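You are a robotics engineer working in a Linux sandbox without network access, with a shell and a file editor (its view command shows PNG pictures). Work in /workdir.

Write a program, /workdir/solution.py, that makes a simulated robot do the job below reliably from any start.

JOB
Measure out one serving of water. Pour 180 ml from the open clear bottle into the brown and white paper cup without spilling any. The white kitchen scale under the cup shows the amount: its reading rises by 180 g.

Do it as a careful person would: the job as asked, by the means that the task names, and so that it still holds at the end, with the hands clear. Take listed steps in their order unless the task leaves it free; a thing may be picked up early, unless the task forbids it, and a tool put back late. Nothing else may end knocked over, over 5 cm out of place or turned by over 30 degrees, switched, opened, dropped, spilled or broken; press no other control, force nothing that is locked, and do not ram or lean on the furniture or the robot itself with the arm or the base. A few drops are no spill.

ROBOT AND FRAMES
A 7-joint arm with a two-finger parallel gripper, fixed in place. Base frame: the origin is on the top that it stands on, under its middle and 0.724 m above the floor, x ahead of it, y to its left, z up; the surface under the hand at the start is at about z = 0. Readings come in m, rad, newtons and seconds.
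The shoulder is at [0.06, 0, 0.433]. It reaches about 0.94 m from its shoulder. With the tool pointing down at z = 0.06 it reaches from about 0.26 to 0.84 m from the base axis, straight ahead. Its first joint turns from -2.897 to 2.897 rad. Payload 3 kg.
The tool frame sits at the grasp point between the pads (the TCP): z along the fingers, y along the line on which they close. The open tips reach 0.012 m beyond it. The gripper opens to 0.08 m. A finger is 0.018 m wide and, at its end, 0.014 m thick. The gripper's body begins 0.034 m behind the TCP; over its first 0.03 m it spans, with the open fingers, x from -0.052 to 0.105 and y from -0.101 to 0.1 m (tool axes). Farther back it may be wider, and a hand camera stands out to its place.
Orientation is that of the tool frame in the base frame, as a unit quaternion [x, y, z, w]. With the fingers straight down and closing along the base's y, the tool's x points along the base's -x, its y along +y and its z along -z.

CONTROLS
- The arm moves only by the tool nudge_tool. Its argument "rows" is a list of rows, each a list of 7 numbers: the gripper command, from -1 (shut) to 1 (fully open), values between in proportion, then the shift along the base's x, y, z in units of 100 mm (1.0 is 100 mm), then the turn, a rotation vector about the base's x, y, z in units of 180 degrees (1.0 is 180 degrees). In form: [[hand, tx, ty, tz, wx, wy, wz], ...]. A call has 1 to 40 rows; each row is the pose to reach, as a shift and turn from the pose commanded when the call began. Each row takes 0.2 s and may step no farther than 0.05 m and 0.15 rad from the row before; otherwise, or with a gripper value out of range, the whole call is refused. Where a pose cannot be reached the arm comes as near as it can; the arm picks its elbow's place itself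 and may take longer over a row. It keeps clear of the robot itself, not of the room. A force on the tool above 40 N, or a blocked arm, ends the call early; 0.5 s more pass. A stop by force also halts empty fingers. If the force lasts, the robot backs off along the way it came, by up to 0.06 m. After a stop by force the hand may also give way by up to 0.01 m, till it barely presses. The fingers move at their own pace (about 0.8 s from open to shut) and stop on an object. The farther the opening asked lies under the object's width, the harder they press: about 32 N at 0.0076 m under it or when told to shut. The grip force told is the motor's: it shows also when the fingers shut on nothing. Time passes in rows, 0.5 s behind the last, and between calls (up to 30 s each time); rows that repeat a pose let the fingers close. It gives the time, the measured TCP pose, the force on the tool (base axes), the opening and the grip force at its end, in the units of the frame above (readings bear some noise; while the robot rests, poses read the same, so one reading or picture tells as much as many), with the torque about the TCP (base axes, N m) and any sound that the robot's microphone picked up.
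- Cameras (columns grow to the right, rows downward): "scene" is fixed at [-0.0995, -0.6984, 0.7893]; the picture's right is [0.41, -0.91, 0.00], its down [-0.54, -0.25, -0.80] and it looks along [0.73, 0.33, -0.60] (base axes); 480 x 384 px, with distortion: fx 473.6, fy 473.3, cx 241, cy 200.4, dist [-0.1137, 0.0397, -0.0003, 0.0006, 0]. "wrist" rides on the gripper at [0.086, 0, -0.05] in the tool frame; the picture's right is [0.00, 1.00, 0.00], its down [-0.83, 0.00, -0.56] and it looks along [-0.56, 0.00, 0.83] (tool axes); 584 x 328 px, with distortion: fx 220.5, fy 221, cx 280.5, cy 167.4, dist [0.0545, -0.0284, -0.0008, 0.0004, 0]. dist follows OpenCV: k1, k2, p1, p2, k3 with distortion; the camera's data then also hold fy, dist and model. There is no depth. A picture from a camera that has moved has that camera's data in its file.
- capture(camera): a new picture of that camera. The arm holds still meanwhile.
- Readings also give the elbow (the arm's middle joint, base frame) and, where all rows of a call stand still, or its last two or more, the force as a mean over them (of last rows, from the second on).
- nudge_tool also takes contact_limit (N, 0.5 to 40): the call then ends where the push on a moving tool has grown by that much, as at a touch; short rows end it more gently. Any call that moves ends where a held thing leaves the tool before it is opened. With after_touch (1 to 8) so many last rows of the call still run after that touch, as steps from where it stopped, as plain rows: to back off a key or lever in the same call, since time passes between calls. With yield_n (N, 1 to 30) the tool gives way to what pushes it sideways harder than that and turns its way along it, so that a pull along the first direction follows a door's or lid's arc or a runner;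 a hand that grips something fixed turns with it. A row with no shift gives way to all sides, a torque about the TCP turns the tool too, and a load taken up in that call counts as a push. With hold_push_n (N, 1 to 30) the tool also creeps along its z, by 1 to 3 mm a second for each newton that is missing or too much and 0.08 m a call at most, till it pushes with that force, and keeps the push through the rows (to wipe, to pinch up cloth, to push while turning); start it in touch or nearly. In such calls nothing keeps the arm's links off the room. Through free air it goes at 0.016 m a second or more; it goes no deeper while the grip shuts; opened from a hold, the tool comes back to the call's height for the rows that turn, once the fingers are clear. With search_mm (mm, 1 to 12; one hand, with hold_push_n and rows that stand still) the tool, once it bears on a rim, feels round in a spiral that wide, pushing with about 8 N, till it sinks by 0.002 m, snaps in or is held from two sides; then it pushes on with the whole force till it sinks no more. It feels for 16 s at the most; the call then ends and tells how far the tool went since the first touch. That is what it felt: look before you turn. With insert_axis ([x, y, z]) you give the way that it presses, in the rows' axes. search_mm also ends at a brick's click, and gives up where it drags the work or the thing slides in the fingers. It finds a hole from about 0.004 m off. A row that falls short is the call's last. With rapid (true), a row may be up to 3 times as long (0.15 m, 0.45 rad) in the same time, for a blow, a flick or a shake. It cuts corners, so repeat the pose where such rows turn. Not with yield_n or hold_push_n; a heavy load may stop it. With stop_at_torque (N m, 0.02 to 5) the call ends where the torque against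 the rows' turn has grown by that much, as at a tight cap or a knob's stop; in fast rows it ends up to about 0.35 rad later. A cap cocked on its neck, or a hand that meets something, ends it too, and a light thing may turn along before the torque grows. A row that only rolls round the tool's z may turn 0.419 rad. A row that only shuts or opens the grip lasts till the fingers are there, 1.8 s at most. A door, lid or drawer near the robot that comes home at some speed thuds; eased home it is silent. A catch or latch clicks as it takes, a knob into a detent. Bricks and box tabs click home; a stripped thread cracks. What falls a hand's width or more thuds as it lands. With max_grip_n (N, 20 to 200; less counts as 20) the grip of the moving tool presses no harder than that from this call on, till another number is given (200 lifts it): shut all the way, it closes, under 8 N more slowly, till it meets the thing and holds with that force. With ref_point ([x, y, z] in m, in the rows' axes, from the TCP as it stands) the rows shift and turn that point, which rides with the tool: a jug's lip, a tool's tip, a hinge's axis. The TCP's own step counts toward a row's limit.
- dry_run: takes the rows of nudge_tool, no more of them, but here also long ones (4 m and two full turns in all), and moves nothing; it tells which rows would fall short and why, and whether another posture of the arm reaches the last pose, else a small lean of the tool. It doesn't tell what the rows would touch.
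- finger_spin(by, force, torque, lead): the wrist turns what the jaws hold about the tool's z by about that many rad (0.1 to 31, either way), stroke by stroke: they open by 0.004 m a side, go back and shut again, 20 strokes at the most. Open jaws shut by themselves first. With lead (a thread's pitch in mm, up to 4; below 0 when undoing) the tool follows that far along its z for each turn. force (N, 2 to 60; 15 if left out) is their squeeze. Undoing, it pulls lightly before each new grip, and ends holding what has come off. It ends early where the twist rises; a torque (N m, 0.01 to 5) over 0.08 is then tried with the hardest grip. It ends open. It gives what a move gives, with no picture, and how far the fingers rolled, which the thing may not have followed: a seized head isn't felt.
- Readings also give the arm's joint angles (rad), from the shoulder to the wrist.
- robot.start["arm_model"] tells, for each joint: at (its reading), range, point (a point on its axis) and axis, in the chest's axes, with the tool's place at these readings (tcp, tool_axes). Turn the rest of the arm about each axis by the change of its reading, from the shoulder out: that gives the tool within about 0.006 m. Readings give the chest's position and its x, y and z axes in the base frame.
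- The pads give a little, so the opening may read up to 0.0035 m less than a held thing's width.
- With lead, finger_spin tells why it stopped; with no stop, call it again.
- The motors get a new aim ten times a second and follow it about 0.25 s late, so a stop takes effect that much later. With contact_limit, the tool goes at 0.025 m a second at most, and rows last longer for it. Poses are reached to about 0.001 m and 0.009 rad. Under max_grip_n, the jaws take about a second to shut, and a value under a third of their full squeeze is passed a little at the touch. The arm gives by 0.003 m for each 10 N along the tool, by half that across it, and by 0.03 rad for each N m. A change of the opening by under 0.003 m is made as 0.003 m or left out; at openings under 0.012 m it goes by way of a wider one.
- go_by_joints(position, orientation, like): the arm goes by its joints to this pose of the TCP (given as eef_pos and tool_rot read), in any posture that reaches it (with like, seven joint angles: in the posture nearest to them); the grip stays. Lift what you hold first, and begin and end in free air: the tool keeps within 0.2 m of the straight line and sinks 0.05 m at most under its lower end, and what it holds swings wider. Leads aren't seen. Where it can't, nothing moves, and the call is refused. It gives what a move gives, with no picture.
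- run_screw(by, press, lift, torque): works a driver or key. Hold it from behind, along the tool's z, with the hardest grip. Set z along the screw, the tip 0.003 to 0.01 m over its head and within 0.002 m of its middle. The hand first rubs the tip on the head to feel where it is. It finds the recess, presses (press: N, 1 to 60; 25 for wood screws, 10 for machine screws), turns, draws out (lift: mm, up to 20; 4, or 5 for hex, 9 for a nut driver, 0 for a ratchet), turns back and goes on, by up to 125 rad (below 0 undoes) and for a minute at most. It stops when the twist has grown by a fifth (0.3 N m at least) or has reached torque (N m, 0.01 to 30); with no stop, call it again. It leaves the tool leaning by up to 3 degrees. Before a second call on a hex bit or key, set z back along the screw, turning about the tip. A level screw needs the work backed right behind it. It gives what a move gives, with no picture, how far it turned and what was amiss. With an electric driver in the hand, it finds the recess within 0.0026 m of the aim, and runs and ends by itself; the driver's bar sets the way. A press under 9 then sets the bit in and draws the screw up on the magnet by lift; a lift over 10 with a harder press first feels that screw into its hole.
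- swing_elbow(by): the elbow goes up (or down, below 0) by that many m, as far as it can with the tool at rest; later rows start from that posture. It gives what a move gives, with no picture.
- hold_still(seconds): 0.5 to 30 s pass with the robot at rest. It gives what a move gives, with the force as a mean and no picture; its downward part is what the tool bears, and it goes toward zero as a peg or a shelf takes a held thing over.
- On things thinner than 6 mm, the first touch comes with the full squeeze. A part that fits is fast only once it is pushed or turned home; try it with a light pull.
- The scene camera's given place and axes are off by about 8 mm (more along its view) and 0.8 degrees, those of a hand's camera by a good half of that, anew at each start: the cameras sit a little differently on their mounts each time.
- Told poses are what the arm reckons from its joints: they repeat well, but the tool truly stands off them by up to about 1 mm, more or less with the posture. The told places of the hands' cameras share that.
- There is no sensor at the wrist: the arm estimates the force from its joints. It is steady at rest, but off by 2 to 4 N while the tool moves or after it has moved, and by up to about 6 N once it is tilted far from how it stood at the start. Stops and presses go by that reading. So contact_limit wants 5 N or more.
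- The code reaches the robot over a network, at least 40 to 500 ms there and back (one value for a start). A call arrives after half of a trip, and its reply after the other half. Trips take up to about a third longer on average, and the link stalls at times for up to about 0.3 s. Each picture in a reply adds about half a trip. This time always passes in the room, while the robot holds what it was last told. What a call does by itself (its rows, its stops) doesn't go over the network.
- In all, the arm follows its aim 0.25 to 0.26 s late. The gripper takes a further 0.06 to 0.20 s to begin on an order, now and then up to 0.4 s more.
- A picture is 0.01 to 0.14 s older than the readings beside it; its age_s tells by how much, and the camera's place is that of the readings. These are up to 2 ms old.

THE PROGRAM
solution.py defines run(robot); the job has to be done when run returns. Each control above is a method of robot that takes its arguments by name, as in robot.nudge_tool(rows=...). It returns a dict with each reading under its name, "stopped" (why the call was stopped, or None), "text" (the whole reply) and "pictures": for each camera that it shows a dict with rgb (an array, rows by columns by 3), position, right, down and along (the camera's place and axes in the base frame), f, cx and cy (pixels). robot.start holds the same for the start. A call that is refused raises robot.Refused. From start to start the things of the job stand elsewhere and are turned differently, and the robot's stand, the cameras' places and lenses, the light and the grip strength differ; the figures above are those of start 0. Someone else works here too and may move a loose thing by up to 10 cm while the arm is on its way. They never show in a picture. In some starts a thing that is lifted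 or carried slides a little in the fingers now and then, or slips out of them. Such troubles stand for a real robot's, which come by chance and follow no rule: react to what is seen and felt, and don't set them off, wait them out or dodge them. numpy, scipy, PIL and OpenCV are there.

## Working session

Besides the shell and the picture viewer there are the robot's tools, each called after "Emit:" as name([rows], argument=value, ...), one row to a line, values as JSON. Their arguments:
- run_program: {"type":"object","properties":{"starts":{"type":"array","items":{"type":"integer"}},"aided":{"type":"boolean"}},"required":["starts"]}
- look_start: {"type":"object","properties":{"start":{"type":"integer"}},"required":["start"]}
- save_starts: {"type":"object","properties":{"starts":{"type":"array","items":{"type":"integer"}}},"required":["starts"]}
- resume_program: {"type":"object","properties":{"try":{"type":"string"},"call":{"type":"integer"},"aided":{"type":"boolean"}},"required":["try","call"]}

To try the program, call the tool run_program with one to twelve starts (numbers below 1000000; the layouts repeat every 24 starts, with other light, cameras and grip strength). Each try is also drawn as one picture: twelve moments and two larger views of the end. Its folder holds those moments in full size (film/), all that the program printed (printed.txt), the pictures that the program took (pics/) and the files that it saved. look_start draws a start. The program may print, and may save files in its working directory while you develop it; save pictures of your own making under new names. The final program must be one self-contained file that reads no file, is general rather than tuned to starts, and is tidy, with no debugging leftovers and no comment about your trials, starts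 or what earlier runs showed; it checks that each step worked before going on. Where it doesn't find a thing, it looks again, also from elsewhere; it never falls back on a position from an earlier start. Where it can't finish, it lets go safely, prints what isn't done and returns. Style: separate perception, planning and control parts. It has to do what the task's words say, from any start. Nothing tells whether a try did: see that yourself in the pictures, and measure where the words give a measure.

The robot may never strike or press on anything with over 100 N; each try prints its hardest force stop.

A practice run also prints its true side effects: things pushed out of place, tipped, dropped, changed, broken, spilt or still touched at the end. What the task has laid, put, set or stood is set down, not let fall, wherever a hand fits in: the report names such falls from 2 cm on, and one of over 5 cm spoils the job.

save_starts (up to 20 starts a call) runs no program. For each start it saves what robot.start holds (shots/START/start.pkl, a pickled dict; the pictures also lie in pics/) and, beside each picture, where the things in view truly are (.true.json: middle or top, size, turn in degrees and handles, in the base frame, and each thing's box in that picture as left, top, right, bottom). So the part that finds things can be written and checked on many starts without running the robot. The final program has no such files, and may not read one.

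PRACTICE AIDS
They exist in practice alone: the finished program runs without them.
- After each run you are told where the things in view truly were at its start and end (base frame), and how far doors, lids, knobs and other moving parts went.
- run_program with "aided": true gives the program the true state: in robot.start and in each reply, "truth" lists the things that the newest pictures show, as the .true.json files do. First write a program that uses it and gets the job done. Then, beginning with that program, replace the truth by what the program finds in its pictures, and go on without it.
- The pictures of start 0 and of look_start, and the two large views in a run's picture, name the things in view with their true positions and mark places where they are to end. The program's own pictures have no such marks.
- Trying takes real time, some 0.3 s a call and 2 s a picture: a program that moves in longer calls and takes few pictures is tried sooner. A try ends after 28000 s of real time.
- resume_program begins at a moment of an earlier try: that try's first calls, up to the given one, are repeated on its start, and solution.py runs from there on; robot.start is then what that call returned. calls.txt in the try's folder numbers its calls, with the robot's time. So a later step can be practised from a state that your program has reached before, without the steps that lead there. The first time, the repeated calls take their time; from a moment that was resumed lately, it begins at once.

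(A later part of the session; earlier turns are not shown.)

```bash
cd /workdir && wc -l dev/sol.py && sed -n 1,420p dev/sol.py
```

```text
860 dev/sol.py
"""Pour one serving of water from the open bottle into the paper cup on the kitchen scale.

The wrist camera finds the bottle, the cup and the scale. The hand takes the bottle from the side
and rolls it over the cup in a pose from which the camera sees the display, so that the reading
itself steers the flow. Then the bottle goes back to its place.

Lengths are in metres, tilts in degrees, other angles in radians.
"""
from typing import NamedTuple

import cv2
import numpy as np
from scipy.spatial.transform import Rotation

SERVING = 180

# Shapes of the things. The scale's parts are given from the middle of its display.
SCALE_TOP = 0.018
SCALE_MIDDLE, SCALE_HALF = (0.0, 0.086), (0.085, 0.110)
DISPLAY_HALF = (0.030, 0.012)
DIGITS_MIDDLE, DIGITS_HALF = (-0.009, 0.002), (0.018, 0.008)
BUTTON_MIDDLE, BUTTON_RADIUS = (0.055, 0.0), 0.009
CUP_RIM, CUP_RIM_RADIUS, CUP_TAPER = 0.130, 0.045, 0.143
CUP_BANDS = (0.041, 0.066, 0.083, 0.107)
BOTTLE_HEIGHT = 0.213
BOTTLE_PROFILE = ((0.127, 0.140, 0.160, 0.180, 0.187, 0.197, 0.203),
                  (0.032, 0.030, 0.024, 0.016, 0.014, 0.017, 0.014))
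RING_HEIGHT, RING_RADIUS, RING_HALF = 0.200, 0.0155, 0.002

# Shapes of the robot: the left pad's face as (y, z) in the tool frame, and the stand's plate.
PAD_FACE = 0.0086
PAD_OUTLINE = 1e-3 * np.array([
    (-49.5, 8.8), (-39.3, 8.8), (-37.7, 6.9), (-37.5, 5.1), (-35.4, 3.3), (-34.1, 0.8), (-33.4, -4.1),
    (-34.7, -6.6), (-33.4, -8.7), (-33.4, -13.9), (-40.2, -14.0), (-48.6, -6.5), (-49.8, -6.3)])
PLATE = ((-0.20, -0.125), (0.15, 0.23))
WRIST_LENGTH, WRIST_RADIUS = 0.29, 0.05


class Unfinished(Exception):
    """The job cannot go on."""


class Slipped(Exception):
    """The bottle no longer sits well in the fingers."""


# ---------------------------------------------------------------------------------------- geometry

UP = np.array([0.0, 0.0, 1.0])


class Pose(NamedTuple):
    position: np.ndarray
    rotation: np.ndarray

    def moved(self, shift):
        return Pose(self.position + shift, self.rotation)

    def offset_to(self, other):
        """Shift and rotation vector that lead to the other pose."""
        return other.position - self.position, Rotation.from_matrix(other.rotation @ self.rotation.T).as_rotvec()

    def steps_to(self, other, shift_step, turn_step):
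        shift, spin = self.offset_to(other)
        count = int(max(np.linalg.norm(shift) / shift_step, np.linalg.norm(spin) / turn_step)) + 1
        return [Pose(self.position + part * shift, turn(part * spin) @ self.rotation)
                for part in np.arange(1, count + 1) / count]


def unit(vectors):
    return vectors / np.maximum(np.linalg.norm(vectors, axis=-1, keepdims=True), 1e-9)


def level(azimuth):
    """Level unit vectors of the given azimuths."""
    return np.stack([np.cos(azimuth), np.sin(azimuth), np.zeros_like(azimuth)], -1)


def azimuth_of(vectors):
    return np.arctan2(vectors[..., 1], vectors[..., 0])


def turn(rotation_vector):
    return Rotation.from_rotvec(rotation_vector).as_matrix()


def grid(*axes):
    return np.stack(np.meshgrid(*axes, indexing="ij"), -1).reshape(-1, len(axes))


def rectangle(middle, half):
    return middle + np.array([(-1, -1), (-1, 1), (1, 1), (1, -1)]) * half


def outline(corners, spacing):
    """Rows of (point, inward normal) along a clockwise polygon."""
    sides = []
    for start, end in zip(corners, np.roll(corners, -1, 0)):
        count = max(1, int(np.linalg.norm(end - start) / spacing))
        points = start + (np.arange(count)[:, None] + 0.5) / count * (end - start)
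        sides.append(np.c_[points, np.tile(unit(end - start)[::-1] * (1, -1), (count, 1))])
    return np.vstack(sides)


def cup_radius(height):
    return CUP_RIM_RADIUS + CUP_TAPER * (height - CUP_RIM)


# A panel is the pose of the scale's display: x, y and yaw * LEVER, so that all three are lengths.
LEVER = 0.05


def panel_directions(panels, xy):
    yaw = panels[..., 2:] / LEVER
    return xy[:, :1] * level(yaw) + xy[:, 1:] * level(yaw + np.pi / 2)


def panel_points(panels, xy):
    return panels[..., None, :] * (1, 1, 0) + SCALE_TOP * UP + panel_directions(panels, xy)


# -------------------------------------------------------------------------------------- perception

# Colour changes, as weights on the logarithms of red, green and blue.
DARKER = np.array([-1.0, -1.0, -1.0]) / 3
WARMER = np.array([1.0, 0.0, -1.0])
GREENER = np.array([-0.5, 1.0, -0.5])
YELLOWER = np.array([-1.7, 2.7, -1.0])
LESS_BLUE = np.array([0.0, 1.0, -1.0])

GLYPHS = (
    "...++++... ....+++... ...++++... ...++++... .....+++.. .++++++++. ...++++... .++++++++. ...++++... ...++++...",
    "..######.. ..+###+... .+######+. .+######+. ....+###.. .+######+. ..+#####+. +########. .+######+. .+#####+..",
    ".+##..+#+. .+####+... .###.+##+. .##+..##+. ....####.. .+#+...... .+##+.+#+. ......+#+. .##+..+##. .##+..##+.",
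    ".##+..+##. .++.##+... .++...+##. .++...+##. ...+####.. .##+...... .##+...... ......##+. .##+..+##. +##...+##.",
    ".##...+##. ....##+... ......+##. ......+#+. ..+#++##.. .##++++... +##....... .....+#+.. .##+..+#+. +##...+##.",
    "+##....##+ ....##+... .....+##+. ....++##.. ..##..##.. .#######+. +##+###+.. .....##... ..##++##.. +##+..+##+",
    "+##....##+ ....##+... ....+##+.. ...+###+.. .+#+..##.. .###++###. +###++##+. ....+#+... ..+####+.. .###++###+",
    "+##....##. ....##+... ...+##+... ....++##+. +#+...##.. ......+##+ +##+..+##. ...+##.... .+#+..+#+. ..#######.",
    ".##...+##. ....##+... ..+##+.... ......+##+ +##+++###+ .......##+ +##....##+ ...+#+.... +##....##+ ......+##.",
    ".##+..+#+. ....##+... .+##+..... +++....##+ +########+ .++....##+ .##+..+##. ...##+.... +##....##+ ......+#+.",
    ".+##..##+. ....##+... .###+..... +##+..+##. .....+##+. .##+..+##. .+#+..+#+. ...##+.... .##+..+##. .+#+.+##+.",
    "..+####+.. .+#######+ +########+ .+######+. ......##.. .+######+. ..######+. ..+##..... .+######+. .+#####+..",
    "...++++... .++++++++. .++++++++. ...++++... ......++.. ...++++... ...++++... ...++..... ...++++... ...++++...",
)
# Number of digits, middle of the first digit and pitch on the display.
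DIGIT_LAYOUTS = ((3, -0.0208, 0.01135), (2, -0.0163, 0.0123), (1, -0.0102, 0.0123))


def told_axes(picture):
    return np.array([picture["right"], picture["down"], picture["along"]], float)


class View:
    """A picture together with the camera that took it."""

    def __init__(self, picture, origin, axes):
        rgb = np.asarray(picture["rgb"], np.float32)
        self.log = np.log(cv2.GaussianBlur(rgb, (0, 0), 0.7) + 25)
        self.size = np.array(rgb.shape[1::-1])
        self.origin, self.axes = origin, axes
        self.focal = np.array([picture["f"], picture.get("fy", picture["f"])])
        self.centre = np.array([picture["cx"], picture["cy"]]) - 0.5
        self.distortion = picture.get("dist", np.zeros(5))

    def project(self, points):
        """Pixels of the points; NaN far outside the picture, where the lens model folds back."""
        local = (points - self.origin) @ self.axes.T
        depth = np.maximum(local[..., 2], 1e-4)
        x, y = local[..., 0] / depth, local[..., 1] / depth
        r2 = x * x + y * y
        r2 = np.where(r2 < 1.3 * np.sum((self.size / 2 / self.focal) ** 2), r2, np.nan)
        k1, k2, p1, p2, k3 = self.distortion
        radial = 1 + r2 * (k1 + r2 * (k2 + r2 * k3))
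        return self.centre + self.focal * np.stack([x * radial + 2 * p1 * x * y + p2 * (r2 + 2 * x * x),
                                                    y * radial + 2 * p2 * x * y + p1 * (r2 + 2 * y * y)], -1)

    def sample(self, pixels):
        flat = np.nan_to_num(pixels, nan=-9).astype(np.float32).reshape(-1, 2)
        table = np.resize(flat, (len(flat) // 1024 + 1, 1024, 2))
        values = cv2.remap(self.log, table, None, cv2.INTER_LINEAR, borderValue=(np.nan,) * 3)
        return values.reshape(-1, 3)[:len(flat)].reshape(*pixels.shape[:-1], 3)

    def colours(self, points):
        """Log colours seen at the points; NaN outside the picture."""
        return self.sample(self.project(points))

    def edge(self, points, inward, change, reach):
        """Mean strength (-1 to 1) of the colour change expected on crossing a contour inwards."""
        pixels = self.project(points)
        across = (self.project(points + 1e-4 * inward) - pixels) / 1e-4
        gap = unit(across) * np.maximum(1.0, reach * np.linalg.norm(across, axis=-1, keepdims=True))
        return np.nan_to_num(np.tanh((self.sample(pixels + gap) - self.sample(pixels - gap)) @ change)).mean(-1)

    def places(self, step, height):
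        """Places on the table within the arm's reach where a thing of that height would be in view."""
        span = np.arange(-1.15, 1.15, step)
        places = grid(span, span, [0.0])
        distance = np.linalg.norm(places, axis=1)
        places = places[(distance > 0.25) & (distance < 1.15)]
        return places[np.isfinite(self.colours(places + height * UP)[:, 0])]


def agreement(parts):
    """Joint score of a shape's parts that stays low unless every one of them is there."""
    return (np.mean(parts, 0) + np.min(parts, 0)) / 2


def best_of(score, candidates, step):
    values = np.concatenate([score(chunk, 0.7 * step)
                             for chunk in np.array_split(candidates, len(candidates) // 4000 + 1)])
    return candidates[np.argmax(values)], values.max()


def search(score, guess, spans, step, finest=2e-4):
    """Coarse-to-fine maximum of score(candidates, reach) around a guess, with its value."""
    offsets = grid(*[step * np.arange(-round(span / step), round(span / step) + 1) for span in spans])
    while True:
        guess, value = best_of(score, guess + offsets, step)
        if step < finest:
            return guess, value
        step /= 2
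        offsets = grid(*[step * np.arange(-2, 3) if span else [0.0] for span in spans])


class HandCamera:
    """The wrist camera's seat on the tool."""

    def __init__(self, picture, tool):
        self.eye = (picture["position"] - tool.position) @ tool.rotation
        self.axes = told_axes(picture) @ tool.rotation
        self.twist = np.eye(3)
        self.field = np.array([picture["cx"], picture["cy"]]) / picture["f"]

    def calibrate(self, pictures):
        """Corrects the seat by where the open fingers' black pads appear."""
        views = [View(picture, np.zeros(3), self.axes) for picture in pictures]
        left = outline(PAD_OUTLINE, 0.0015)

        def score(seats, reach):
            edges = []
            for pad in (left, left * (-1, 1, -1, 1)):
                points = np.c_[np.full(len(pad), PAD_FACE), pad[:, :2]] - seats[:, None, :3]
                points = points + seats[:, None, 3:] / LEVER * np.cross(self.axes[2], points)
                inward = np.c_[np.zeros(len(pad)), pad[:, 2:]]
                edges.append(np.mean([view.edge(points, inward, DARKER, reach) for view in views], 0))
            return agreement(edges)

        seat, _ = search(score, np.r_[self.eye, 0], (0.018, 0.014, 0.02, 0), 0.002, finest=0.003)
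        seat, value = search(score, seat, (0.001,) * 4, 0.001, finest=1e-4)
        if value > 0.15:
            self.eye, self.twist = seat[:3], turn(seat[3] / LEVER * UP)

    def view(self, picture, tool_position):
        axes = told_axes(picture)
        return View(picture, tool_position + axes.T @ self.axes @ self.eye, self.twist @ axes)


def find_cup(view):
    """Place of the cup, told by its bands of white, brown and black, or None."""
    def score(places, reach):
        towards = (view.origin - places)[:, None, :2]
        facing, feet = azimuth_of(towards), places[:, None]
        limb = np.arccos(np.clip(cup_radius(view.origin[2]) / np.linalg.norm(towards, axis=-1), 0, 1))
        out = level(facing + limb * np.linspace(-0.8, 0.8, 9))
        edges = [view.edge(feet + cup_radius(z) * out + z * UP, UP + CUP_TAPER * out, change, reach)
                 for z, change in zip(CUP_BANDS, (3 * WARMER, 2 * DARKER, -2 * DARKER, -3 * WARMER))]
        z = np.linspace(CUP_BANDS[0], CUP_BANDS[-1], 11)[1:-1, None]
        for out in (level(facing - limb), level(facing + limb)):
            edges.append(view.edge(feet + cup_radius(z) * out + z * UP, -out, 2 * DARKER + WARMER, reach))
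        return agreement(edges)

    guess, value = best_of(score, view.places(0.007, CUP_BANDS[2]), 0.007)
    return search(score, guess, (0.008, 0.008, 0), 0.004)[0] if value > 0.42 else None


def panel_edges(view, panels, reach):
    """Scores of the green display's frame and of the dark button beside it."""
    frame = outline(rectangle(0, DISPLAY_HALF), 0.006)
    rim = level(np.linspace(0, 2 * np.pi, 12, endpoint=False))[:, :2]
    button = np.c_[BUTTON_MIDDLE + BUTTON_RADIUS * rim, -rim]
    return [view.edge(panel_points(panels, part[:, :2]), panel_directions(panels, part[:, 2:]), change, reach)
            for part, change in ((frame, 4 * DARKER), (frame, 15 * GREENER), (button, 3 * DARKER))]


def track_panel(view, guess):
    """The display's pose near a guess, or None."""
    panel, value = search(lambda panels, reach: np.mean(panel_edges(view, panels, reach), 0),
                          guess, (0.012, 0.012, 0.003), 0.003)
    return panel if value > 0.3 else None


def find_panel(view, cup):
    """The display's pose on the white scale that the cup stands on, or None."""
    border = outline(rectangle(SCALE_MIDDLE, SCALE_HALF), 0.04)

    def score(panels, reach):
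        body = view.edge(panel_points(panels, border[:, :2]), panel_directions(panels, border[:, 2:]),
                         -3 * WARMER, 2 * reach)
        return agreement(panel_edges(view, panels, reach) + [body])

    across, along, yaw = grid(np.arange(-0.07, 0.071, 0.005), np.arange(0.04, 0.19, 0.005),
                              np.arange(-np.pi, np.pi, 0.1)).T
    panels = cup - across[:, None] * level(yaw) - along[:, None] * level(yaw + np.pi / 2) + LEVER * yaw[:, None] * UP
    guess, value = best_of(score, panels, 0.005)
    return track_panel(view, guess) if value > 0.31 else None


def find_bottle(view):
    """Place of the upright bottle, told from afar by the thin yellow arc of its neck ring, or None."""
    def score(places, _):
        out = level(azimuth_of(view.origin - places)[:, None] + np.linspace(-1.7, 1.7, 12))
        on, inside, outside = (view.colours(places[:, None] + RING_HEIGHT * UP + part * RING_RADIUS * out)
                               for part in (0.97, 0.45, 1.5))
        ridge = np.min([(on - beside) @ hue for beside in (inside, outside) for hue in (YELLOWER, WARMER)], 0)
        return agreement(np.nan_to_num(np.tanh(6 * ridge)).reshape(-1, 3, 4).mean(2).T)

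    guess, _ = best_of(score, view.places(0.003, RING_HEIGHT), 0.003)
    place, value = search(score, guess, (0.003, 0.003, 0), 0.001, finest=0.002)
    return place if value > 0.24 else None


def find_ring(view, tool, guess, spans):
    """Middle of the neck ring just before the hand, in the tool frame, or None."""
    axis = tool.rotation[:, 0]

    def score(rings, reach):
        middles = (tool.position + rings @ tool.rotation.T)[:, None]
        towards = view.origin - middles
        towards = towards - (towards @ axis)[..., None] * axis
        front = unit(towards)
        aside = np.cross(axis, front)
        limb = np.arccos(np.clip(RING_RADIUS / np.linalg.norm(towards, axis=-1, keepdims=True), 0, 1))
        angles = limb * np.linspace(-0.9, 0.9, 9)[:, None]
        wall = middles + RING_RADIUS * (np.cos(angles) * front + np.sin(angles) * aside)
        heights = np.linspace(-0.6, 0.6, 3)[:, None] * RING_HALF * axis
        edges = []
        for side in (-1, 1):
            out = np.cos(limb) * front + side * np.sin(limb) * aside
            edges.append(view.edge(wall + side * RING_HALF * axis, -side * axis, 3 * LESS_BLUE, reach))
            edges.append(view.edge(middles + RING_RADIUS * out + heights, -out, 3 * LESS_BLUE, reach))
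        return np.mean(edges, 0)

    ring, value = search(score, guess, spans, 0.002)
    return ring if value > 0.45 else None


def normalised(values):
    return unit(values - values.mean(-1, keepdims=True))


def glyph_patterns():
    sheet = np.array([[max(".+#".find(mark), 0) for mark in row] for row in GLYPHS], float)
    sheet = cv2.GaussianBlur(sheet, (0, 0), 0.6, borderType=cv2.BORDER_CONSTANT)
    return normalised(np.array([sheet[:, 11 * digit:11 * digit + 10].ravel() for digit in range(10)]))


def read_display(view, panel):
    """The grams on the display, or None unless every digit is plain."""
    glyphs = glyph_patterns()
    cell = grid(np.arange(6, -7, -1), np.arange(-4.5, 5))[:, ::-1] / 10
    shifts = grid(*[np.linspace(-0.0012, 0.0012, 7)] * 2)[:, None]
    for count, first, pitch in DIGIT_LAYOUTS:
        matches = []
        for index in range(count):
            xy = (first + index * pitch, DIGITS_MIDDLE[1]) + pitch * cell + shifts
            ink = -np.exp(view.colours(panel_points(panel, xy.reshape(-1, 2)))).mean(-1)
            matches.append((np.nan_to_num(normalised(ink.reshape(len(shifts), -1))) @ glyphs.T).max(0))
        second, best = np.sort(matches, 1).T[-2:]
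        if best.min() > 0.75 and (best - second).min() > 0.05:
            return int("".join(map(str, np.argmax(matches, 1))))
    return None


# ---------------------------------------------------------------------------------------- planning

GRIP_DEPTH = 0.004      # the bottle's axis lies this far beyond the TCP
STAND_OFF = 0.036       # the hand comes down this far behind its grasp
LOOK_HEIGHT = 0.28      # the level hand passes over the bottle at this height
SWING_HEIGHT = 0.37     # the arm changes its posture at this height
CARRY_LIFT = 0.14       # the carried bottle passes over the cup and what stands about
REST_TILT = 66          # over the cup with the display in view, but too upright to flow
FULL_TILT = 108

# The way of the bottle's mouth as it tips: height, and distance before and behind its pouring place.
TIP_TILTS = (0, 30, 55, 70, 90)
TIP_HEIGHT = (BOTTLE_HEIGHT + CARRY_LIFT, 0.275, 0.200, 0.169, 0.162)
TIP_BESIDE = (0.085, 0.045, 0.012, 0.004, 0.0)
TIP_BEHIND = (0.030, 0.015, 0.0, 0.0, 0.0)

# Places to look from: azimuth from the cup's, reach, height and the tool's lean outwards.
VANTAGES = ((0.0, 0.46, 0.40, 0.17), (-0.12, 0.70, 0.38, 0.0), (0.25, 0.56, 0.40, 0.17),
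            (0.0, 0.35, 0.42, 0.10), (-0.35, 0.56, 0.40, 0.17))


class ArmModel:
    """The arm's kinematics."""

    def __init__(self, start):
        model = start["arm_model"]
        chest, chest_axes = np.array(start["chest position"]), np.array(start["chest axes"])
        self.home, self.limits = np.array(model["at"]), np.array(model["range"])
        self.points = np.array(model["point"]) @ chest_axes + chest
        self.axes = unit(np.array(model["axis"]) @ chest_axes)
        self.tool = Pose(np.array(model["tcp"]) @ chest_axes + chest, (np.array(model["tool_axes"]) @ chest_axes).T)

    def radial(self, place):
        return azimuth_of(place - self.points[0])

    def forward(self, joints):
        """The tool's pose and the Jacobian."""
        rotation, shift, points, axes = np.eye(3), np.zeros(3), [], []
        for point, axis, step in zip(self.points, self.axes, turn(self.axes * (joints - self.home)[:, None])):
            points.append(rotation @ point + shift)
            axes.append(rotation @ axis)
            shift = shift + rotation @ (point - step @ point)
            rotation = rotation @ step
        tool = Pose(rotation @ self.tool.position + shift, rotation @ self.tool.rotation)
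        return tool, np.c_[np.cross(axes, tool.position - points), axes].T
```

```bash
cd /workdir && sed -n 420,900p dev/sol.py
```

```text
    def follow(self, joints, poses, margin):
        """The joints after passing the poses with that much room to every limit, or None."""
        weights = np.repeat((1.0, 0.3), 3)
        for pose in poses:
            for _ in range(120):
                tool, jacobian = self.forward(joints)
                error, jacobian = weights * np.concatenate(tool.offset_to(pose)), weights[:, None] * jacobian
                if np.linalg.norm(error) < 3e-4:
                    break
                step = jacobian.T @ np.linalg.solve(jacobian @ jacobian.T + 1e-4 * np.eye(6), error)
                joints = np.clip(joints + step * min(1, 0.4 / np.abs(step).max()),
                                 self.limits[:, 0] + margin, self.limits[:, 1] - margin)
            else:
                return None
        return joints


def side_on(azimuth):
    """The level tool, pointing along the azimuth with its camera on top."""
    return np.c_[UP, level(azimuth - np.pi / 2), level(azimuth)]


def vantage_pose(azimuth, reach, height, lean):
    """A pose that looks out over the table, and a posture for it."""
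    rotation = np.c_[-level(azimuth), level(azimuth + np.pi / 2), -UP] @ turn((0, -lean, 0))
    return Pose(reach * level(azimuth) + height * UP, rotation), np.array([azimuth, -0.2, 0, 2.3, 0, 1.0, 0])


def grip_height(camera):
    """On the bottle's straight wall, and high enough for the camera to keep the neck ring in view."""
    return np.clip(RING_HEIGHT + 0.0035 - camera.eye[0], 0.114, 0.125)


def approach_pose(place, azimuth, height, back=0.0):
    return Pose(place + height * UP - (GRIP_DEPTH + back) * level(azimuth), side_on(azimuth))


def plan_approach(arm, place, height, blocked):
    """The azimuth along which to take the bottle and the posture above it, or None."""
    radial = arm.radial(place)
    for azimuth in radial + np.radians((-10, -15, -20, -5, 0, 5, -25, -30, -35, -40, -50, -60, 10)):
        wrist = place[:2] - np.linspace(0.1, WRIST_LENGTH, 8)[:, None] * level(azimuth)[:2]
        if np.linalg.norm(wrist - np.clip(wrist, *PLATE), axis=1).min() < WRIST_RADIUS + 0.025:
            continue
        if any(abs(np.sin(azimuth - other)) < 0.15 for other in blocked):
            continue
        way = [approach_pose(place, azimuth, height)]
        way += [approach_pose(place, azimuth, z, STAND_OFF) for z in np.linspace(height, SWING_HEIGHT, 5)]
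        posture = arm.follow(np.array([radial + 0.8, 1.0, -0.5, 2.3, -2.5, 1.5, 0.5]), way, margin=0.1)
        if posture is not None:
            return azimuth, posture
    return None


class Hold:
    """How the bottle sits in the fingers, from the place of its neck ring in the tool frame."""

    def __init__(self, ring):
        self.ring = ring
        self.axis = unit(ring - GRIP_DEPTH * UP)
        self.mouth = ring + (BOTTLE_HEIGHT - RING_HEIGHT) * self.axis

    def tool_pose(self, mouth, rotation):
        """The tool's pose that puts the mouth there and the bottle's axis along the rotation's x."""
        rotation = rotation @ turn(np.cross(self.axis, (1, 0, 0)))
        return Pose(mouth - rotation @ self.mouth, rotation)

    def upright(self, place, azimuth, lift):
        return self.tool_pose(place + (BOTTLE_HEIGHT + lift) * UP, side_on(azimuth))


class Tipping(NamedTuple):
    """A way to tip the bottle over the cup by rolling the hand to its left."""
    cup: np.ndarray
    carry_azimuth: float
    azimuth: float
    pitch: float
    beside: float
    behind: float

    def pose(self, hold, tilt):
        part = min(tilt / TIP_TILTS[2], 1)
        azimuth, pitch = self.carry_azimuth + part * (self.azimuth - self.carry_azimuth), part * self.pitch
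        roll = np.arccos(min(np.cos(np.radians(tilt)) / np.cos(pitch), 1))
        mouth = (self.cup + np.interp(tilt, TIP_TILTS, TIP_HEIGHT) * UP
                 + (self.beside + np.interp(tilt, TIP_TILTS, TIP_BESIDE)) * level(self.azimuth - np.pi / 2)
                 - (self.behind + np.interp(tilt, TIP_TILTS, TIP_BEHIND)) * level(self.azimuth))
        return hold.tool_pose(mouth, side_on(azimuth) @ turn((0, -pitch, 0)) @ turn((0, 0, -roll)))

    def poses(self, hold, start, end, step):
        return [self.pose(hold, tilt) for tilt in np.linspace(start, end, int(abs(end - start) / step) + 2)[1:]]


def sight_margin(tool, hold, camera, cup, panel):
    """How far the sight lines to the digits stay from the cup, the bottle and the picture's border."""
    eye = tool.position + tool.rotation @ camera.eye
    lines = panel_points(panel, rectangle(DIGITS_MIDDLE, DIGITS_HALF)) - eye
    points = eye + np.linspace(0, 1, 60)[:, None, None] * lines
    off_wall = np.linalg.norm((points - cup)[..., :2], axis=-1) - cup_radius(np.minimum(points[..., 2], CUP_RIM))
    off_cup = np.hypot(np.maximum(off_wall, 0), np.maximum(points[..., 2] - CUP_RIM, 0))
    from_mouth = (points - tool.position) @ tool.rotation - hold.mouth
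    along = from_mouth @ hold.axis
    off_bottle = (np.linalg.norm(from_mouth - along[..., None] * hold.axis, axis=-1)
                  - np.interp(BOTTLE_HEIGHT + along, *BOTTLE_PROFILE))
    local = lines @ tool.rotation @ camera.axes.T
    off_border = 0.055 * (camera.field - np.abs(local[:, :2] / np.maximum(local[:, 2:], 1e-4)))
    return min(off_cup.min(), off_bottle.min(), off_border.min())


def plan_tippings(arm, joints, hold, camera, cup, panel):
    """Yields the reachable ways to pour, those with the freest view of the display first."""
    radial = arm.radial(cup)
    offsets = ((0.010, 0.0), (0.016, 0.008), (0.022, 0.008), (0.017, 0.015), (0.022, 0.0), (0.016, -0.008))
    tippings = [Tipping(cup, radial + min(yaw, -0.56), radial + yaw, pitch, *offset)
                for yaw, pitch in np.radians(grid(np.arange(-58, -21, 4), np.arange(0, 31, 5))) for offset in offsets]
    margins = [min(sight_margin(tipping.pose(hold, tilt), hold, camera, cup, panel) for tilt in (REST_TILT, 84, 100))
               for tipping in tippings]
    for index in np.argsort(margins)[::-1]:
        tipping = tippings[index]
        way = arm.forward(joints)[0].steps_to(tipping.pose(hold, 0), 0.05, 0.15) + tipping.poses(hold, 0, FULL_TILT, 9)
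        if margins[index] > 0 and arm.follow(joints, way, margin=0.15) is not None:
            yield tipping


def tilt_step(left, rate):
    """Change of tilt that steers the flow (g/s) to one that suits the grams left to pour."""
    wanted = np.clip(left / 4.5, 1.5, 7.0)
    return np.clip(0.22 * (wanted - rate) + 0.06 * wanted, -2.0, 1.5)


# ----------------------------------------------------------------------------------------- control

OPEN, SHUT = 1.0, -1.0


class Hand:
    """Moves of the tool, checked against the readings."""

    def __init__(self, robot):
        self.robot, self.reading, self.fingers = robot, robot.start, OPEN
        self.aim = self.pose

    @property
    def pose(self):
        return Pose(np.array(self.reading["eef_pos"]), Rotation.from_quat(self.reading["tool_rot"]).as_matrix())

    @property
    def joints(self):
        return np.array(self.reading["joint angles"])

    def arrived(self, goal):
        shift, spin = self.pose.offset_to(goal)
        there = np.linalg.norm(shift) < 0.005 and np.linalg.norm(spin) < 0.04 and not self.reading["stopped"]
        self.aim = goal if there else self.pose
        return there

    def follow(self, poses, **options):
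        """Passes the poses, one a row; tells whether the last was reached."""
        for first in range(0, len(poses), 40):
            part = poses[first:first + 40]
            offsets = [self.aim.offset_to(pose) for pose in part]
            rows = [np.r_[self.fingers, shift / 0.1, spin / np.pi].tolist() for shift, spin in offsets]
            self.reading = self.robot.nudge_tool(rows=rows, **options)
            if not self.arrived(part[-1]):
                return False
        return True

    def move(self, goal, step=0.03, **options):
        return self.follow(self.aim.steps_to(goal, step, 3 * step), **options)

    def swing(self, goal, posture):
        """Goes by the joints, into the given posture; tells whether it got there."""
        try:
            self.reading = self.robot.go_by_joints(position=goal.position.tolist(), like=posture.tolist(),
                                                   orientation=Rotation.from_matrix(goal.rotation).as_quat().tolist())
        except self.robot.Refused:
            return False
        return self.arrived(goal)

    def grip(self, fingers):
        self.fingers = fingers
        self.follow([self.aim] * 6)

    def wait(self, seconds):
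        self.reading = self.robot.hold_still(seconds=seconds)

    def rise_to(self, height):
        return self.move(self.aim.moved(max(height - self.aim.position[2], 0) * UP))

    def picture(self):
        return self.robot.capture(camera="wrist")["pictures"]["wrist"]


class Job:
    """The steps of the job, and what is known about the things."""

    def __init__(self, robot):
        self.start = robot.start
        self.hand, self.arm = Hand(robot), ArmModel(robot.start)
        self.camera = HandCamera(robot.start["pictures"]["wrist"], self.hand.pose)
        self.cup = self.panel = self.bottle = None
        self.azimuth = self.hold = self.first_ring = self.ring_bias = None
        self.tipping, self.tilt, self.flow_tilt = None, 0.0, None
        self.tare = self.grams = None

    def look(self):
        return self.camera.view(self.hand.picture(), self.hand.pose.position)

    # Finding the things

    def calibrate(self):
        self.camera.calibrate([self.start["pictures"]["wrist"]])

    def note_cup(self, view):
        """Takes the cup's and the display's places from the view, if it shows them."""
        cup = find_cup(view)
        if cup is None:
            return False
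        panel = find_panel(view, cup)
        if panel is not None:
            self.panel = panel
        self.cup = cup
        return True

    def survey(self):
        """Looks from one place after another until the cup, the scale and the bottle are found."""
        scene = self.start["pictures"]["scene"]
        middle = scene["position"] - scene["along"] * scene["position"][2] / scene["along"][2]
        heading = azimuth_of(middle if self.cup is None else self.cup)
        sweeps = [(heading + offset, *vantage[1:]) for vantage in VANTAGES[:3:2]
                  for offset in np.radians((0, -40, 40, -80, 80, -120, 120))]
        self.cup = self.panel = self.bottle = None
        self.hand.rise_to(SWING_HEIGHT)
        if not any(self.look_from(vantage) and self.cup is not None for vantage in sweeps):
            raise Unfinished("the cup was not found")
        for offset, *rest in VANTAGES * 2:
            if self.panel is not None and self.bottle is not None:
                return
            self.look_from((azimuth_of(self.cup) + offset, *rest))
        raise Unfinished("the scale or the standing bottle was not found")

    def look_from(self, vantage):
        if not self.hand.swing(*vantage_pose(*vantage)):
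            return False
        view = self.look()
        self.note_cup(view)
        bottle = find_bottle(view)
        if bottle is not None:
            self.bottle = bottle
        return True

    # Taking the bottle and putting it back

    def pick_up(self):
        height, blocked = grip_height(self.camera), []
        for _ in range(8):
            if self.bottle is None:
                self.survey()
            if not self.hover(height, blocked):
                continue
            if not self.hand.move(approach_pose(self.bottle, self.azimuth, height, STAND_OFF), contact_limit=10):
                blocked.append(self.azimuth)
            elif self.close_in(height):
                return
            self.hand.rise_to(LOOK_HEIGHT)
        raise Unfinished("the bottle could not be grasped")

    def hover(self, height, blocked):
        """Brings the level hand over its way down; tells whether the bottle is still where it was."""
        plan = plan_approach(self.arm, self.bottle, height, blocked)
        if plan is None:
            raise Unfinished("the hand has no way to the bottle")
        self.azimuth, posture = plan
        self.hand.rise_to(SWING_HEIGHT)
        if not (self.hand.swing(approach_pose(self.bottle, self.azimuth, SWING_HEIGHT, STAND_OFF), posture)
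                and self.hand.move(approach_pose(self.bottle, self.azimuth, LOOK_HEIGHT, STAND_OFF))):
            blocked.append(self.azimuth)
            return False
        view = self.look()
        self.note_cup(view)
        expected, self.bottle = self.bottle, find_bottle(view)
        return self.bottle is not None and np.linalg.norm(self.bottle - expected) < 0.02

    def close_in(self, height):
        """Centres the open fingers on the bottle and shuts them; backs out unless they hold it."""
        ring = np.array([RING_HEIGHT - height, 0, GRIP_DEPTH])
        tool = self.hand.pose
        seen = find_ring(self.look(), tool, ring + STAND_OFF * UP, (0.006, 0.014, 0.014))
        if seen is None:
            return False
        self.bottle = (tool.position + tool.rotation @ seen) * (1, 1, 0)
        behind = approach_pose(self.bottle, self.azimuth, height, STAND_OFF)
        grasp = approach_pose(self.bottle, self.azimuth, height)
        if self.hand.follow(self.hand.aim.steps_to(behind, 0.01, 0.05) + [behind] + behind.steps_to(grasp, 0.01, 0.05)):
            seen = find_ring(self.look(), self.hand.pose, ring, (0.006, 0.008, 0.008))
            if seen is not None and np.linalg.norm((seen - ring)[1:]) < 0.005:
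                self.hand.grip(SHUT)
                seen = find_ring(self.look(), self.hand.pose, ring, (0.006, 0.008, 0.008))
                if seen is not None and 0.054 < self.hand.reading["width"] < 0.068:
                    self.hold, self.first_ring, self.ring_bias = Hold(ring), ring, seen - ring
                    return True
                self.hand.grip(OPEN)
        self.hand.move(behind, 0.01)
        return False

    def check_hold(self, view, allowance=0.007):
        """Follows the bottle in the fingers; raises Slipped once it has slid by more than the allowance."""
        if self.hand.reading["width"] < 0.02:
            self.hold = None
            raise Slipped
        guess = self.hold.ring + self.ring_bias
        ring = find_ring(view, self.hand.pose, guess, (0.004, 0.004, 0.004))
        if ring is None:
            ring = find_ring(view, self.hand.pose, guess - (0.025, 0, 0), (0.03, 0.012, 0.024))
        if ring is not None and np.linalg.norm(ring - guess) > 0.0015:
            self.hold = Hold(ring - self.ring_bias)
        if np.linalg.norm((self.hold.ring - self.first_ring) * (1, 0.5, 0.5)) > allowance:
            raise Slipped

    def carry(self, goal, step=0.02):
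        if not self.hand.move(goal, step):
            raise Unfinished("the arm could not carry the bottle on its way")

    def lift(self):
        for lift, step in ((0.015, 0.005), (CARRY_LIFT, 0.015)):
            self.carry(self.hold.upright(self.bottle, self.azimuth, lift), step)
            self.check_hold(self.look())

    def put_back(self):
        """Stands the bottle where it was taken, lets go and draws the hand clear."""
        if self.hold is not None:
            self.tip_to(0)
            self.lower()
        self.hand.grip(OPEN)
        self.hand.move(self.hand.aim.moved(-STAND_OFF * level(azimuth_of(self.hand.aim.rotation[:, 2]))), 0.01)
        self.hand.rise_to(LOOK_HEIGHT)
        self.hold, self.bottle = None, find_bottle(self.look())

    def lower(self):
        above = self.hold.upright(self.bottle, self.azimuth, CARRY_LIFT)
        if np.linalg.norm((above.position - self.hand.aim.position)[:2]) > 0.02:
            self.carry(above)
        for lift in (0.06, 0.012):
            try:
                self.check_hold(self.look(), allowance=np.inf)
            except Slipped:
                return
            goal = self.hold.upright(self.bottle, self.azimuth, lift)
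            if goal.position[2] < self.hand.aim.position[2]:
                self.hand.move(goal, 0.015)
        self.hand.move(self.hold.upright(self.bottle, self.azimuth, -0.0005), 0.004, contact_limit=10)

    # Pouring

    def tip_to(self, tilt, step=2.5):
        if tilt != self.tilt or tilt > 0:
            way = self.tipping.poses(self.hold, self.tilt, tilt, step)
            arrived = self.hand.follow(self.hand.aim.steps_to(way[0], 0.01, 0.08) + way[1:])
            self.tilt = tilt
            if not arrived:
                self.tilt = np.degrees(np.arccos(np.clip(UP @ self.hand.pose.rotation @ self.hold.axis, -1, 1)))
                raise Unfinished("the arm could not follow the pouring motion")

    def bring_to_cup(self):
        """Brings the bottle over the cup, tipped short of flowing, and reads the scale."""
        self.tipping = next(plan_tippings(self.arm, self.hand.joints, self.hold, self.camera, self.cup, self.panel), None)
        if self.tipping is None:
            raise Unfinished("there is no way to pour with the display in view")
        self.carry(self.tipping.pose(self.hold, 0))
        for tilt in (0, 20, 40, 55, REST_TILT):
            self.tip_to(tilt)
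            view = self.look()
            self.check_hold(view)
            if tilt == 0:
                self.note_cup(view)
                self.tipping = self.tipping._replace(cup=self.cup)
        self.grams = self.read(view)
        if self.grams is None:
            raise Unfinished("the display could not be read")
        if self.tare is None:
            self.tare = self.grams

    def read(self, view):
        panel = track_panel(view, self.panel)
        grams = None if panel is None else read_display(view, panel)
        if grams is not None:
            self.panel = panel
        return grams

    def flow(self):
        """Tips on under the eye of the display until the serving is about full or the reading is lost."""
        target, rate, started = self.tare + SERVING, 0.0, False
        if self.flow_tilt is not None:
            self.tip_to(self.flow_tilt - 2)
        while self.tilt < FULL_TILT:
            before, left = self.hand.reading["time"], target - self.grams
            self.tip_to(self.tilt + (tilt_step(left, rate) if started or self.flow_tilt else 2.0))
            view = self.look()
            grams, period = self.read(view), self.hand.reading["time"] - before
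            if grams is None or not -2 <= grams - self.grams <= 30 * period:
                return
            rate, self.grams = max(grams - self.grams, 0) / period, grams
            if rate > 0:
                started, self.flow_tilt = True, self.tilt
            if target - grams <= rate * (period + 0.1):
                return
            self.check_hold(view, allowance=0.012)
        raise Unfinished("the bottle holds too little")

    def serve(self):
        for _ in range(6):
            if self.grams >= self.tare + SERVING - 1:
                return
            self.flow()
            self.tip_to(max(self.tilt - 10, REST_TILT), step=3.5)
            self.hand.wait(1.0)
            grams = self.read(self.look())
            if grams is None:
                raise Unfinished("the display could not be read")
            self.grams = grams


def run(robot):
    job = Job(robot)
    try:
        job.calibrate()
        for _ in range(4):
            job.pick_up()
            try:
                job.lift()
                job.bring_to_cup()
                job.serve()
                break
            except Slipped:
                job.put_back()
    except (Unfinished, robot.Refused) as reason:
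        print("Not done:", reason)
    if job.hold is not None:
        job.put_back()
    print("Poured", job.tare, job.grams)
```

```bash
cd /workdir && sed -n '900,$p' dev/sol.py; echo ------; cat dev/trailer.py; cat dev/mk.sh; ls dev runs
```

```text
------


# ---- dev logging
import pickle as _pk, time as _tm
_LOG=[]; _T0=_tm.process_time()
def _log(*a):
    with open('log.txt','a') as f: print(*[np.round(x,4).tolist() if isinstance(x,(np.ndarray,float)) else x for x in a],file=f)
def _wrapf(name):
    f=globals()[name]
    def g(*a,**k):
        r=f(*a,**k); _log('   ',name,r if not isinstance(r,tuple) else [np.round(x,2).tolist() for x in r]); return r
    globals()[name]=g
for _n in ('find_cup','find_panel','track_panel','find_bottle','find_ring','read_display','plan_approach'): _wrapf(_n)
def _wrapm(c,name):
    f=getattr(c,name)
    def g(s,*a,**k):
        r=f(s,*a,**k); R=s.reading
        _log(R['time'],name,r,'p',R['eef_pos'],'q',np.round(R['joint angles'],2),'w',R['width'],R['stopped'] or '', '' if r is not False else R['text'][:600]); return r
    setattr(c,name,g)
_wrapm(Hand,'follow'); _wrapm(Hand,'swing')
_look=Job.look
def _l(s):
    v=_look(s); _LOG.append(dict(view=dict(v.__dict__,log=v.log.astype(np.float16)),tool=tuple(s.hand.pose),tilt=s.tilt,cup=s.cup,panel=s.panel,time=s.hand.reading['time'],ring=None if s.hold is None else s.hold.ring,eye=s.camera.eye,axes=s.camera.axes))
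    _log('  look',len(_LOG)-1,'tilt',float(s.tilt),'cpu',round(_tm.process_time()-_T0,1)); return v
Job.look=_l
_b=Job.bring_to_cup
def _bb(s):
    try: return _b(s)
    finally:
        if s.tipping: _log('tipping',*s.tipping,'eye',s.camera.eye)
Job.bring_to_cup=_bb
_run=run
def run(robot):
    try: _run(robot)
    finally: _pk.dump(_LOG,open('looks.pkl','wb'))
#!/bin/sh
cd /workdir; cat dev/sol.py dev/trailer.py > solution.py; python3 -c "import solution"
dev:
bundle.py
cam.py
data.py
explore2.py
explore3.py
explore_ik.py
fing.py
head.py
kin.py
mk.sh
mos.py
old_gather.py
per.py
sol.py
trailer.py

runs:
003_start0
004_start0
005_start7
006_start1
006_start10
006_start11
006_start14
006_start18
006_start2
006_start20
006_start22
006_start3
006_start4
006_start5
006_start9
```

```bash
cd /workdir && sh dev/mk.sh && echo ok
```

```text
ok
```

Emit:
run_program(starts=[0,7,5,18], aided=false)

```text
start 0: the program ran to its end; ended at 124 s after 107 calls; force stops 0; side effects: none; picture: runs/007_start0/film.png
truly, at the start (base frame, m): water bottle middle [0.433, -0.444, 0.107], turned 56.0 degrees; paper cup middle [0.659, -0.648, 0.074], turned -45.0 degrees
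truly, at the end (base frame, m): water bottle middle [0.433, -0.444, 0.107], turned 56.0 degrees; paper cup middle [0.659, -0.648, 0.074], turned -45.0 degrees; hand gel cap middle [0.592, -0.369, 0.081], turned -25.0 degrees; hand gel bottle middle [0.592, -0.369, 0.04], turned -25.0 degrees; tablet middle [0.682, -0.317, 0.077], turned -73.0 degrees; tablet stand middle [0.683, -0.317, 0.051], turned -73.0 degrees; reversi disc middle [0.465, -0.106, 0.057], turned 96.0 degrees; reversi disc middle [0.435, -0.079, 0.057], turned 22.0 degrees; reversi disc middle [0.406, -0.047, 0.057], turned -15.0 degrees; kitchen scale middle [0.646, -0.66, 0.009], turned -45.0 degrees
truly, parts that move: kitchen scale tare button slides from 0 (shut) to 2 (open) mm: -0 at the start, -0 to -0 on the way, -0 at the end; tablet volume plus key slides from 0 (shut) to 1 (open) mm: -0 at the start, -0 to -0 on the way, -0 at the end; tablet volume minus key slides from 0 (shut) to 1 (open) mm: -0 at the start, -0 to -0 on the way, -0 at the end; tablet power key slides from 0 (shut) to 1 (open) mm: -0 at the start, -0 to -0 on the way, -0 at the end
Poured 14 196

start 7: the program ran to its end; ended at 117 s after 116 calls; force stops 0; side effects: none; picture: runs/007_start7/film.png
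truly, at the start (base frame, m): water bottle middle [0.604, 0.032, 0.107], turned -155.0 degrees; paper cup middle [0.974, 0.008, 0.074], turned 0.0 degrees; reversi disc middle [0.37, 0.254, 0.057], turned 30.0 degrees; reversi disc middle [0.413, 0.251, 0.057], turned 67.0 degrees; reversi disc middle [0.328, 0.251, 0.057], turned -81.0 degrees; reversi disc middle [0.369, 0.295, 0.057], turned -155.0 degrees; reversi disc middle [0.33, 0.294, 0.057], turned 131.0 degrees; reversi disc middle [0.411, 0.297, 0.057], turned -44.0 degrees; reversi disc middle [0.454, 0.254, 0.057], turned 141.0 degrees; reversi disc middle [0.289, 0.252, 0.057], turned 168.0 degrees; reversi disc middle [0.372, 0.337, 0.057], turned 57.0 degrees; reversi disc middle [0.286, 0.293, 0.057], turned 20.0 degrees; reversi disc middle [0.457, 0.295, 0.057], turned 104.0 degrees; reversi disc middle [0.413, 0.336, 0.057], turned -118.0 degrees; reversi disc middle [0.328, 0.341, 0.057], turned -54.0 degrees; reversi disc middle [0.499, 0.255, 0.057], turned 178.0 degrees
truly, at the end (base frame, m): water bottle middle [0.604, 0.032, 0.107], turned -155.0 degrees; paper cup middle [0.974, 0.008, 0.074], turned 0.0 degrees; hand gel bottle middle [0.73, 0.158, 0.04], turned 20.0 degrees; tablet middle [0.756, 0.258, 0.077], turned -28.0 degrees; reversi disc middle [0.37, 0.254, 0.057], turned 30.0 degrees; tablet stand middle [0.757, 0.259, 0.051], turned -28.0 degrees; reversi disc middle [0.328, 0.251, 0.057], turned -81.0 degrees; reversi disc middle [0.33, 0.294, 0.057], turned 131.0 degrees; reversi disc middle [0.289, 0.252, 0.057], turned 168.0 degrees; reversi disc middle [0.286, 0.293, 0.057], turned 20.0 degrees; reversi disc middle [0.328, 0.341, 0.057], turned -54.0 degrees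; reversi disc middle [0.37, 0.378, 0.057], turned -17.0 degrees
truly, parts that move: kitchen scale tare button slides from 0 (shut) to 2 (open) mm: -0 at the start, -0 to -0 on the way, -0 at the end
Poured 14 33

start 5: the program ran to its end; ended at 170 s after 119 calls; force stops 0; side effects: none; picture: runs/007_start5/film.png
truly, at the start (base frame, m): water bottle middle [0.345, -0.369, 0.107], turned -159.0 degrees; paper cup middle [0.659, -0.647, 0.074], turned -45.0 degrees
truly, at the end (base frame, m): water bottle middle [0.354, -0.371, 0.107], turned -159.0 degrees; paper cup middle [0.659, -0.647, 0.074], turned -45.0 degrees; hand gel cap middle [0.593, -0.368, 0.081], turned -25.0 degrees; reversi disc middle [0.498, -0.136, 0.057], turned 133.0 degrees; reversi disc middle [0.465, -0.106, 0.057], turned 96.0 degrees; reversi disc middle [0.435, -0.079, 0.057], turned 22.0 degrees; hand gel bottle middle [0.593, -0.368, 0.04], turned -25.0 degrees; reversi disc middle [0.527, -0.108, 0.057], turned -32.0 degrees; reversi disc middle [0.406, -0.047, 0.057], turned -15.0 degrees; reversi disc middle [0.496, -0.079, 0.057], turned 59.0 degrees; reversi disc middle [0.465, -0.045, 0.057], turned -89.0 degrees; reversi disc middle [0.374, -0.019, 0.057], turned -126.0 degrees; reversi disc middle [0.434, -0.017, 0.057], turned 160.0 degrees; tablet middle [0.682, -0.317, 0.077], turned -73.0 degrees; reversi disc middle [0.556, -0.075, 0.057], turned -69.0 degrees; reversi disc middle [0.525, -0.048, 0.057], turned -52.0 degrees
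truly, parts that move: tablet power key slides from 0 (shut) to 1 (open) mm: -0 at the start, -0 to -0 on the way, -0 at the end; bell plunger slides from 0 (shut) to 5 (open) mm: -0 at the start, -0 to -0 on the way, -0 at the end; kitchen scale tare button slides from 0 (shut) to 2 (open) mm: -0 at the start, -0 to -0 on the way, -0 at the end
Poured 14 192

start 18: the program ran to its end; ended at 101 s after 129 calls; force stops 0; side effects: none; picture: runs/007_start18/film.png
truly, at the start (base frame, m): water bottle middle [0.519, -0.584, 0.107], turned -16.0 degrees; paper cup middle [0.659, -0.647, 0.074], turned -45.0 degrees; reversi disc middle [0.435, -0.079, 0.057], turned 22.0 degrees; reversi disc middle [0.465, -0.106, 0.057], turned 96.0 degrees; reversi disc middle [0.406, -0.047, 0.057], turned -15.0 degrees; reversi disc middle [0.498, -0.136, 0.057], turned 133.0 degrees; reversi disc middle [0.374, -0.019, 0.057], turned -126.0 degrees; reversi disc middle [0.465, -0.045, 0.057], turned -89.0 degrees; reversi disc middle [0.496, -0.079, 0.057], turned 59.0 degrees; reversi disc middle [0.434, -0.017, 0.057], turned 160.0 degrees; reversi disc middle [0.527, -0.108, 0.057], turned -32.0 degrees; reversi disc middle [0.406, 0.01, 0.057], turned 86.0 degrees; reversi disc middle [0.347, 0.01, 0.057], turned 123.0 degrees; reversi disc middle [0.494, -0.019, 0.057], turned -163.0 degrees; reversi disc middle [0.525, -0.048, 0.057], turned -52.0 degrees; reversi disc middle [0.466, 0.011, 0.057], turned 12.0 degrees
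truly, at the end (base frame, m): water bottle middle [0.52, -0.584, 0.107], turned -16.0 degrees; paper cup middle [0.659, -0.647, 0.074], turned -45.0 degrees; hand gel cap middle [0.593, -0.368, 0.081], turned -25.0 degrees; hand gel bottle middle [0.593, -0.368, 0.04], turned -25.0 degrees; kitchen scale middle [0.647, -0.66, 0.009], turned -45.0 degrees; tablet middle [0.682, -0.317, 0.077], turned -73.0 degrees; kitchen scale tare button middle [0.625, -0.76, 0.019], slid to -0.0 (shut 0.0, open 0.002); tablet stand middle [0.683, -0.317, 0.051], turned -73.0 degrees
truly, parts that move: kitchen scale tare button slides from 0 (shut) to 2 (open) mm: -0 at the start, -0 to -0 on the way, -0 at the end; bell plunger slides from 0 (shut) to 5 (open) mm: -0 at the start, -0 to -0 on the way, -0 at the end
Poured 14 195
```

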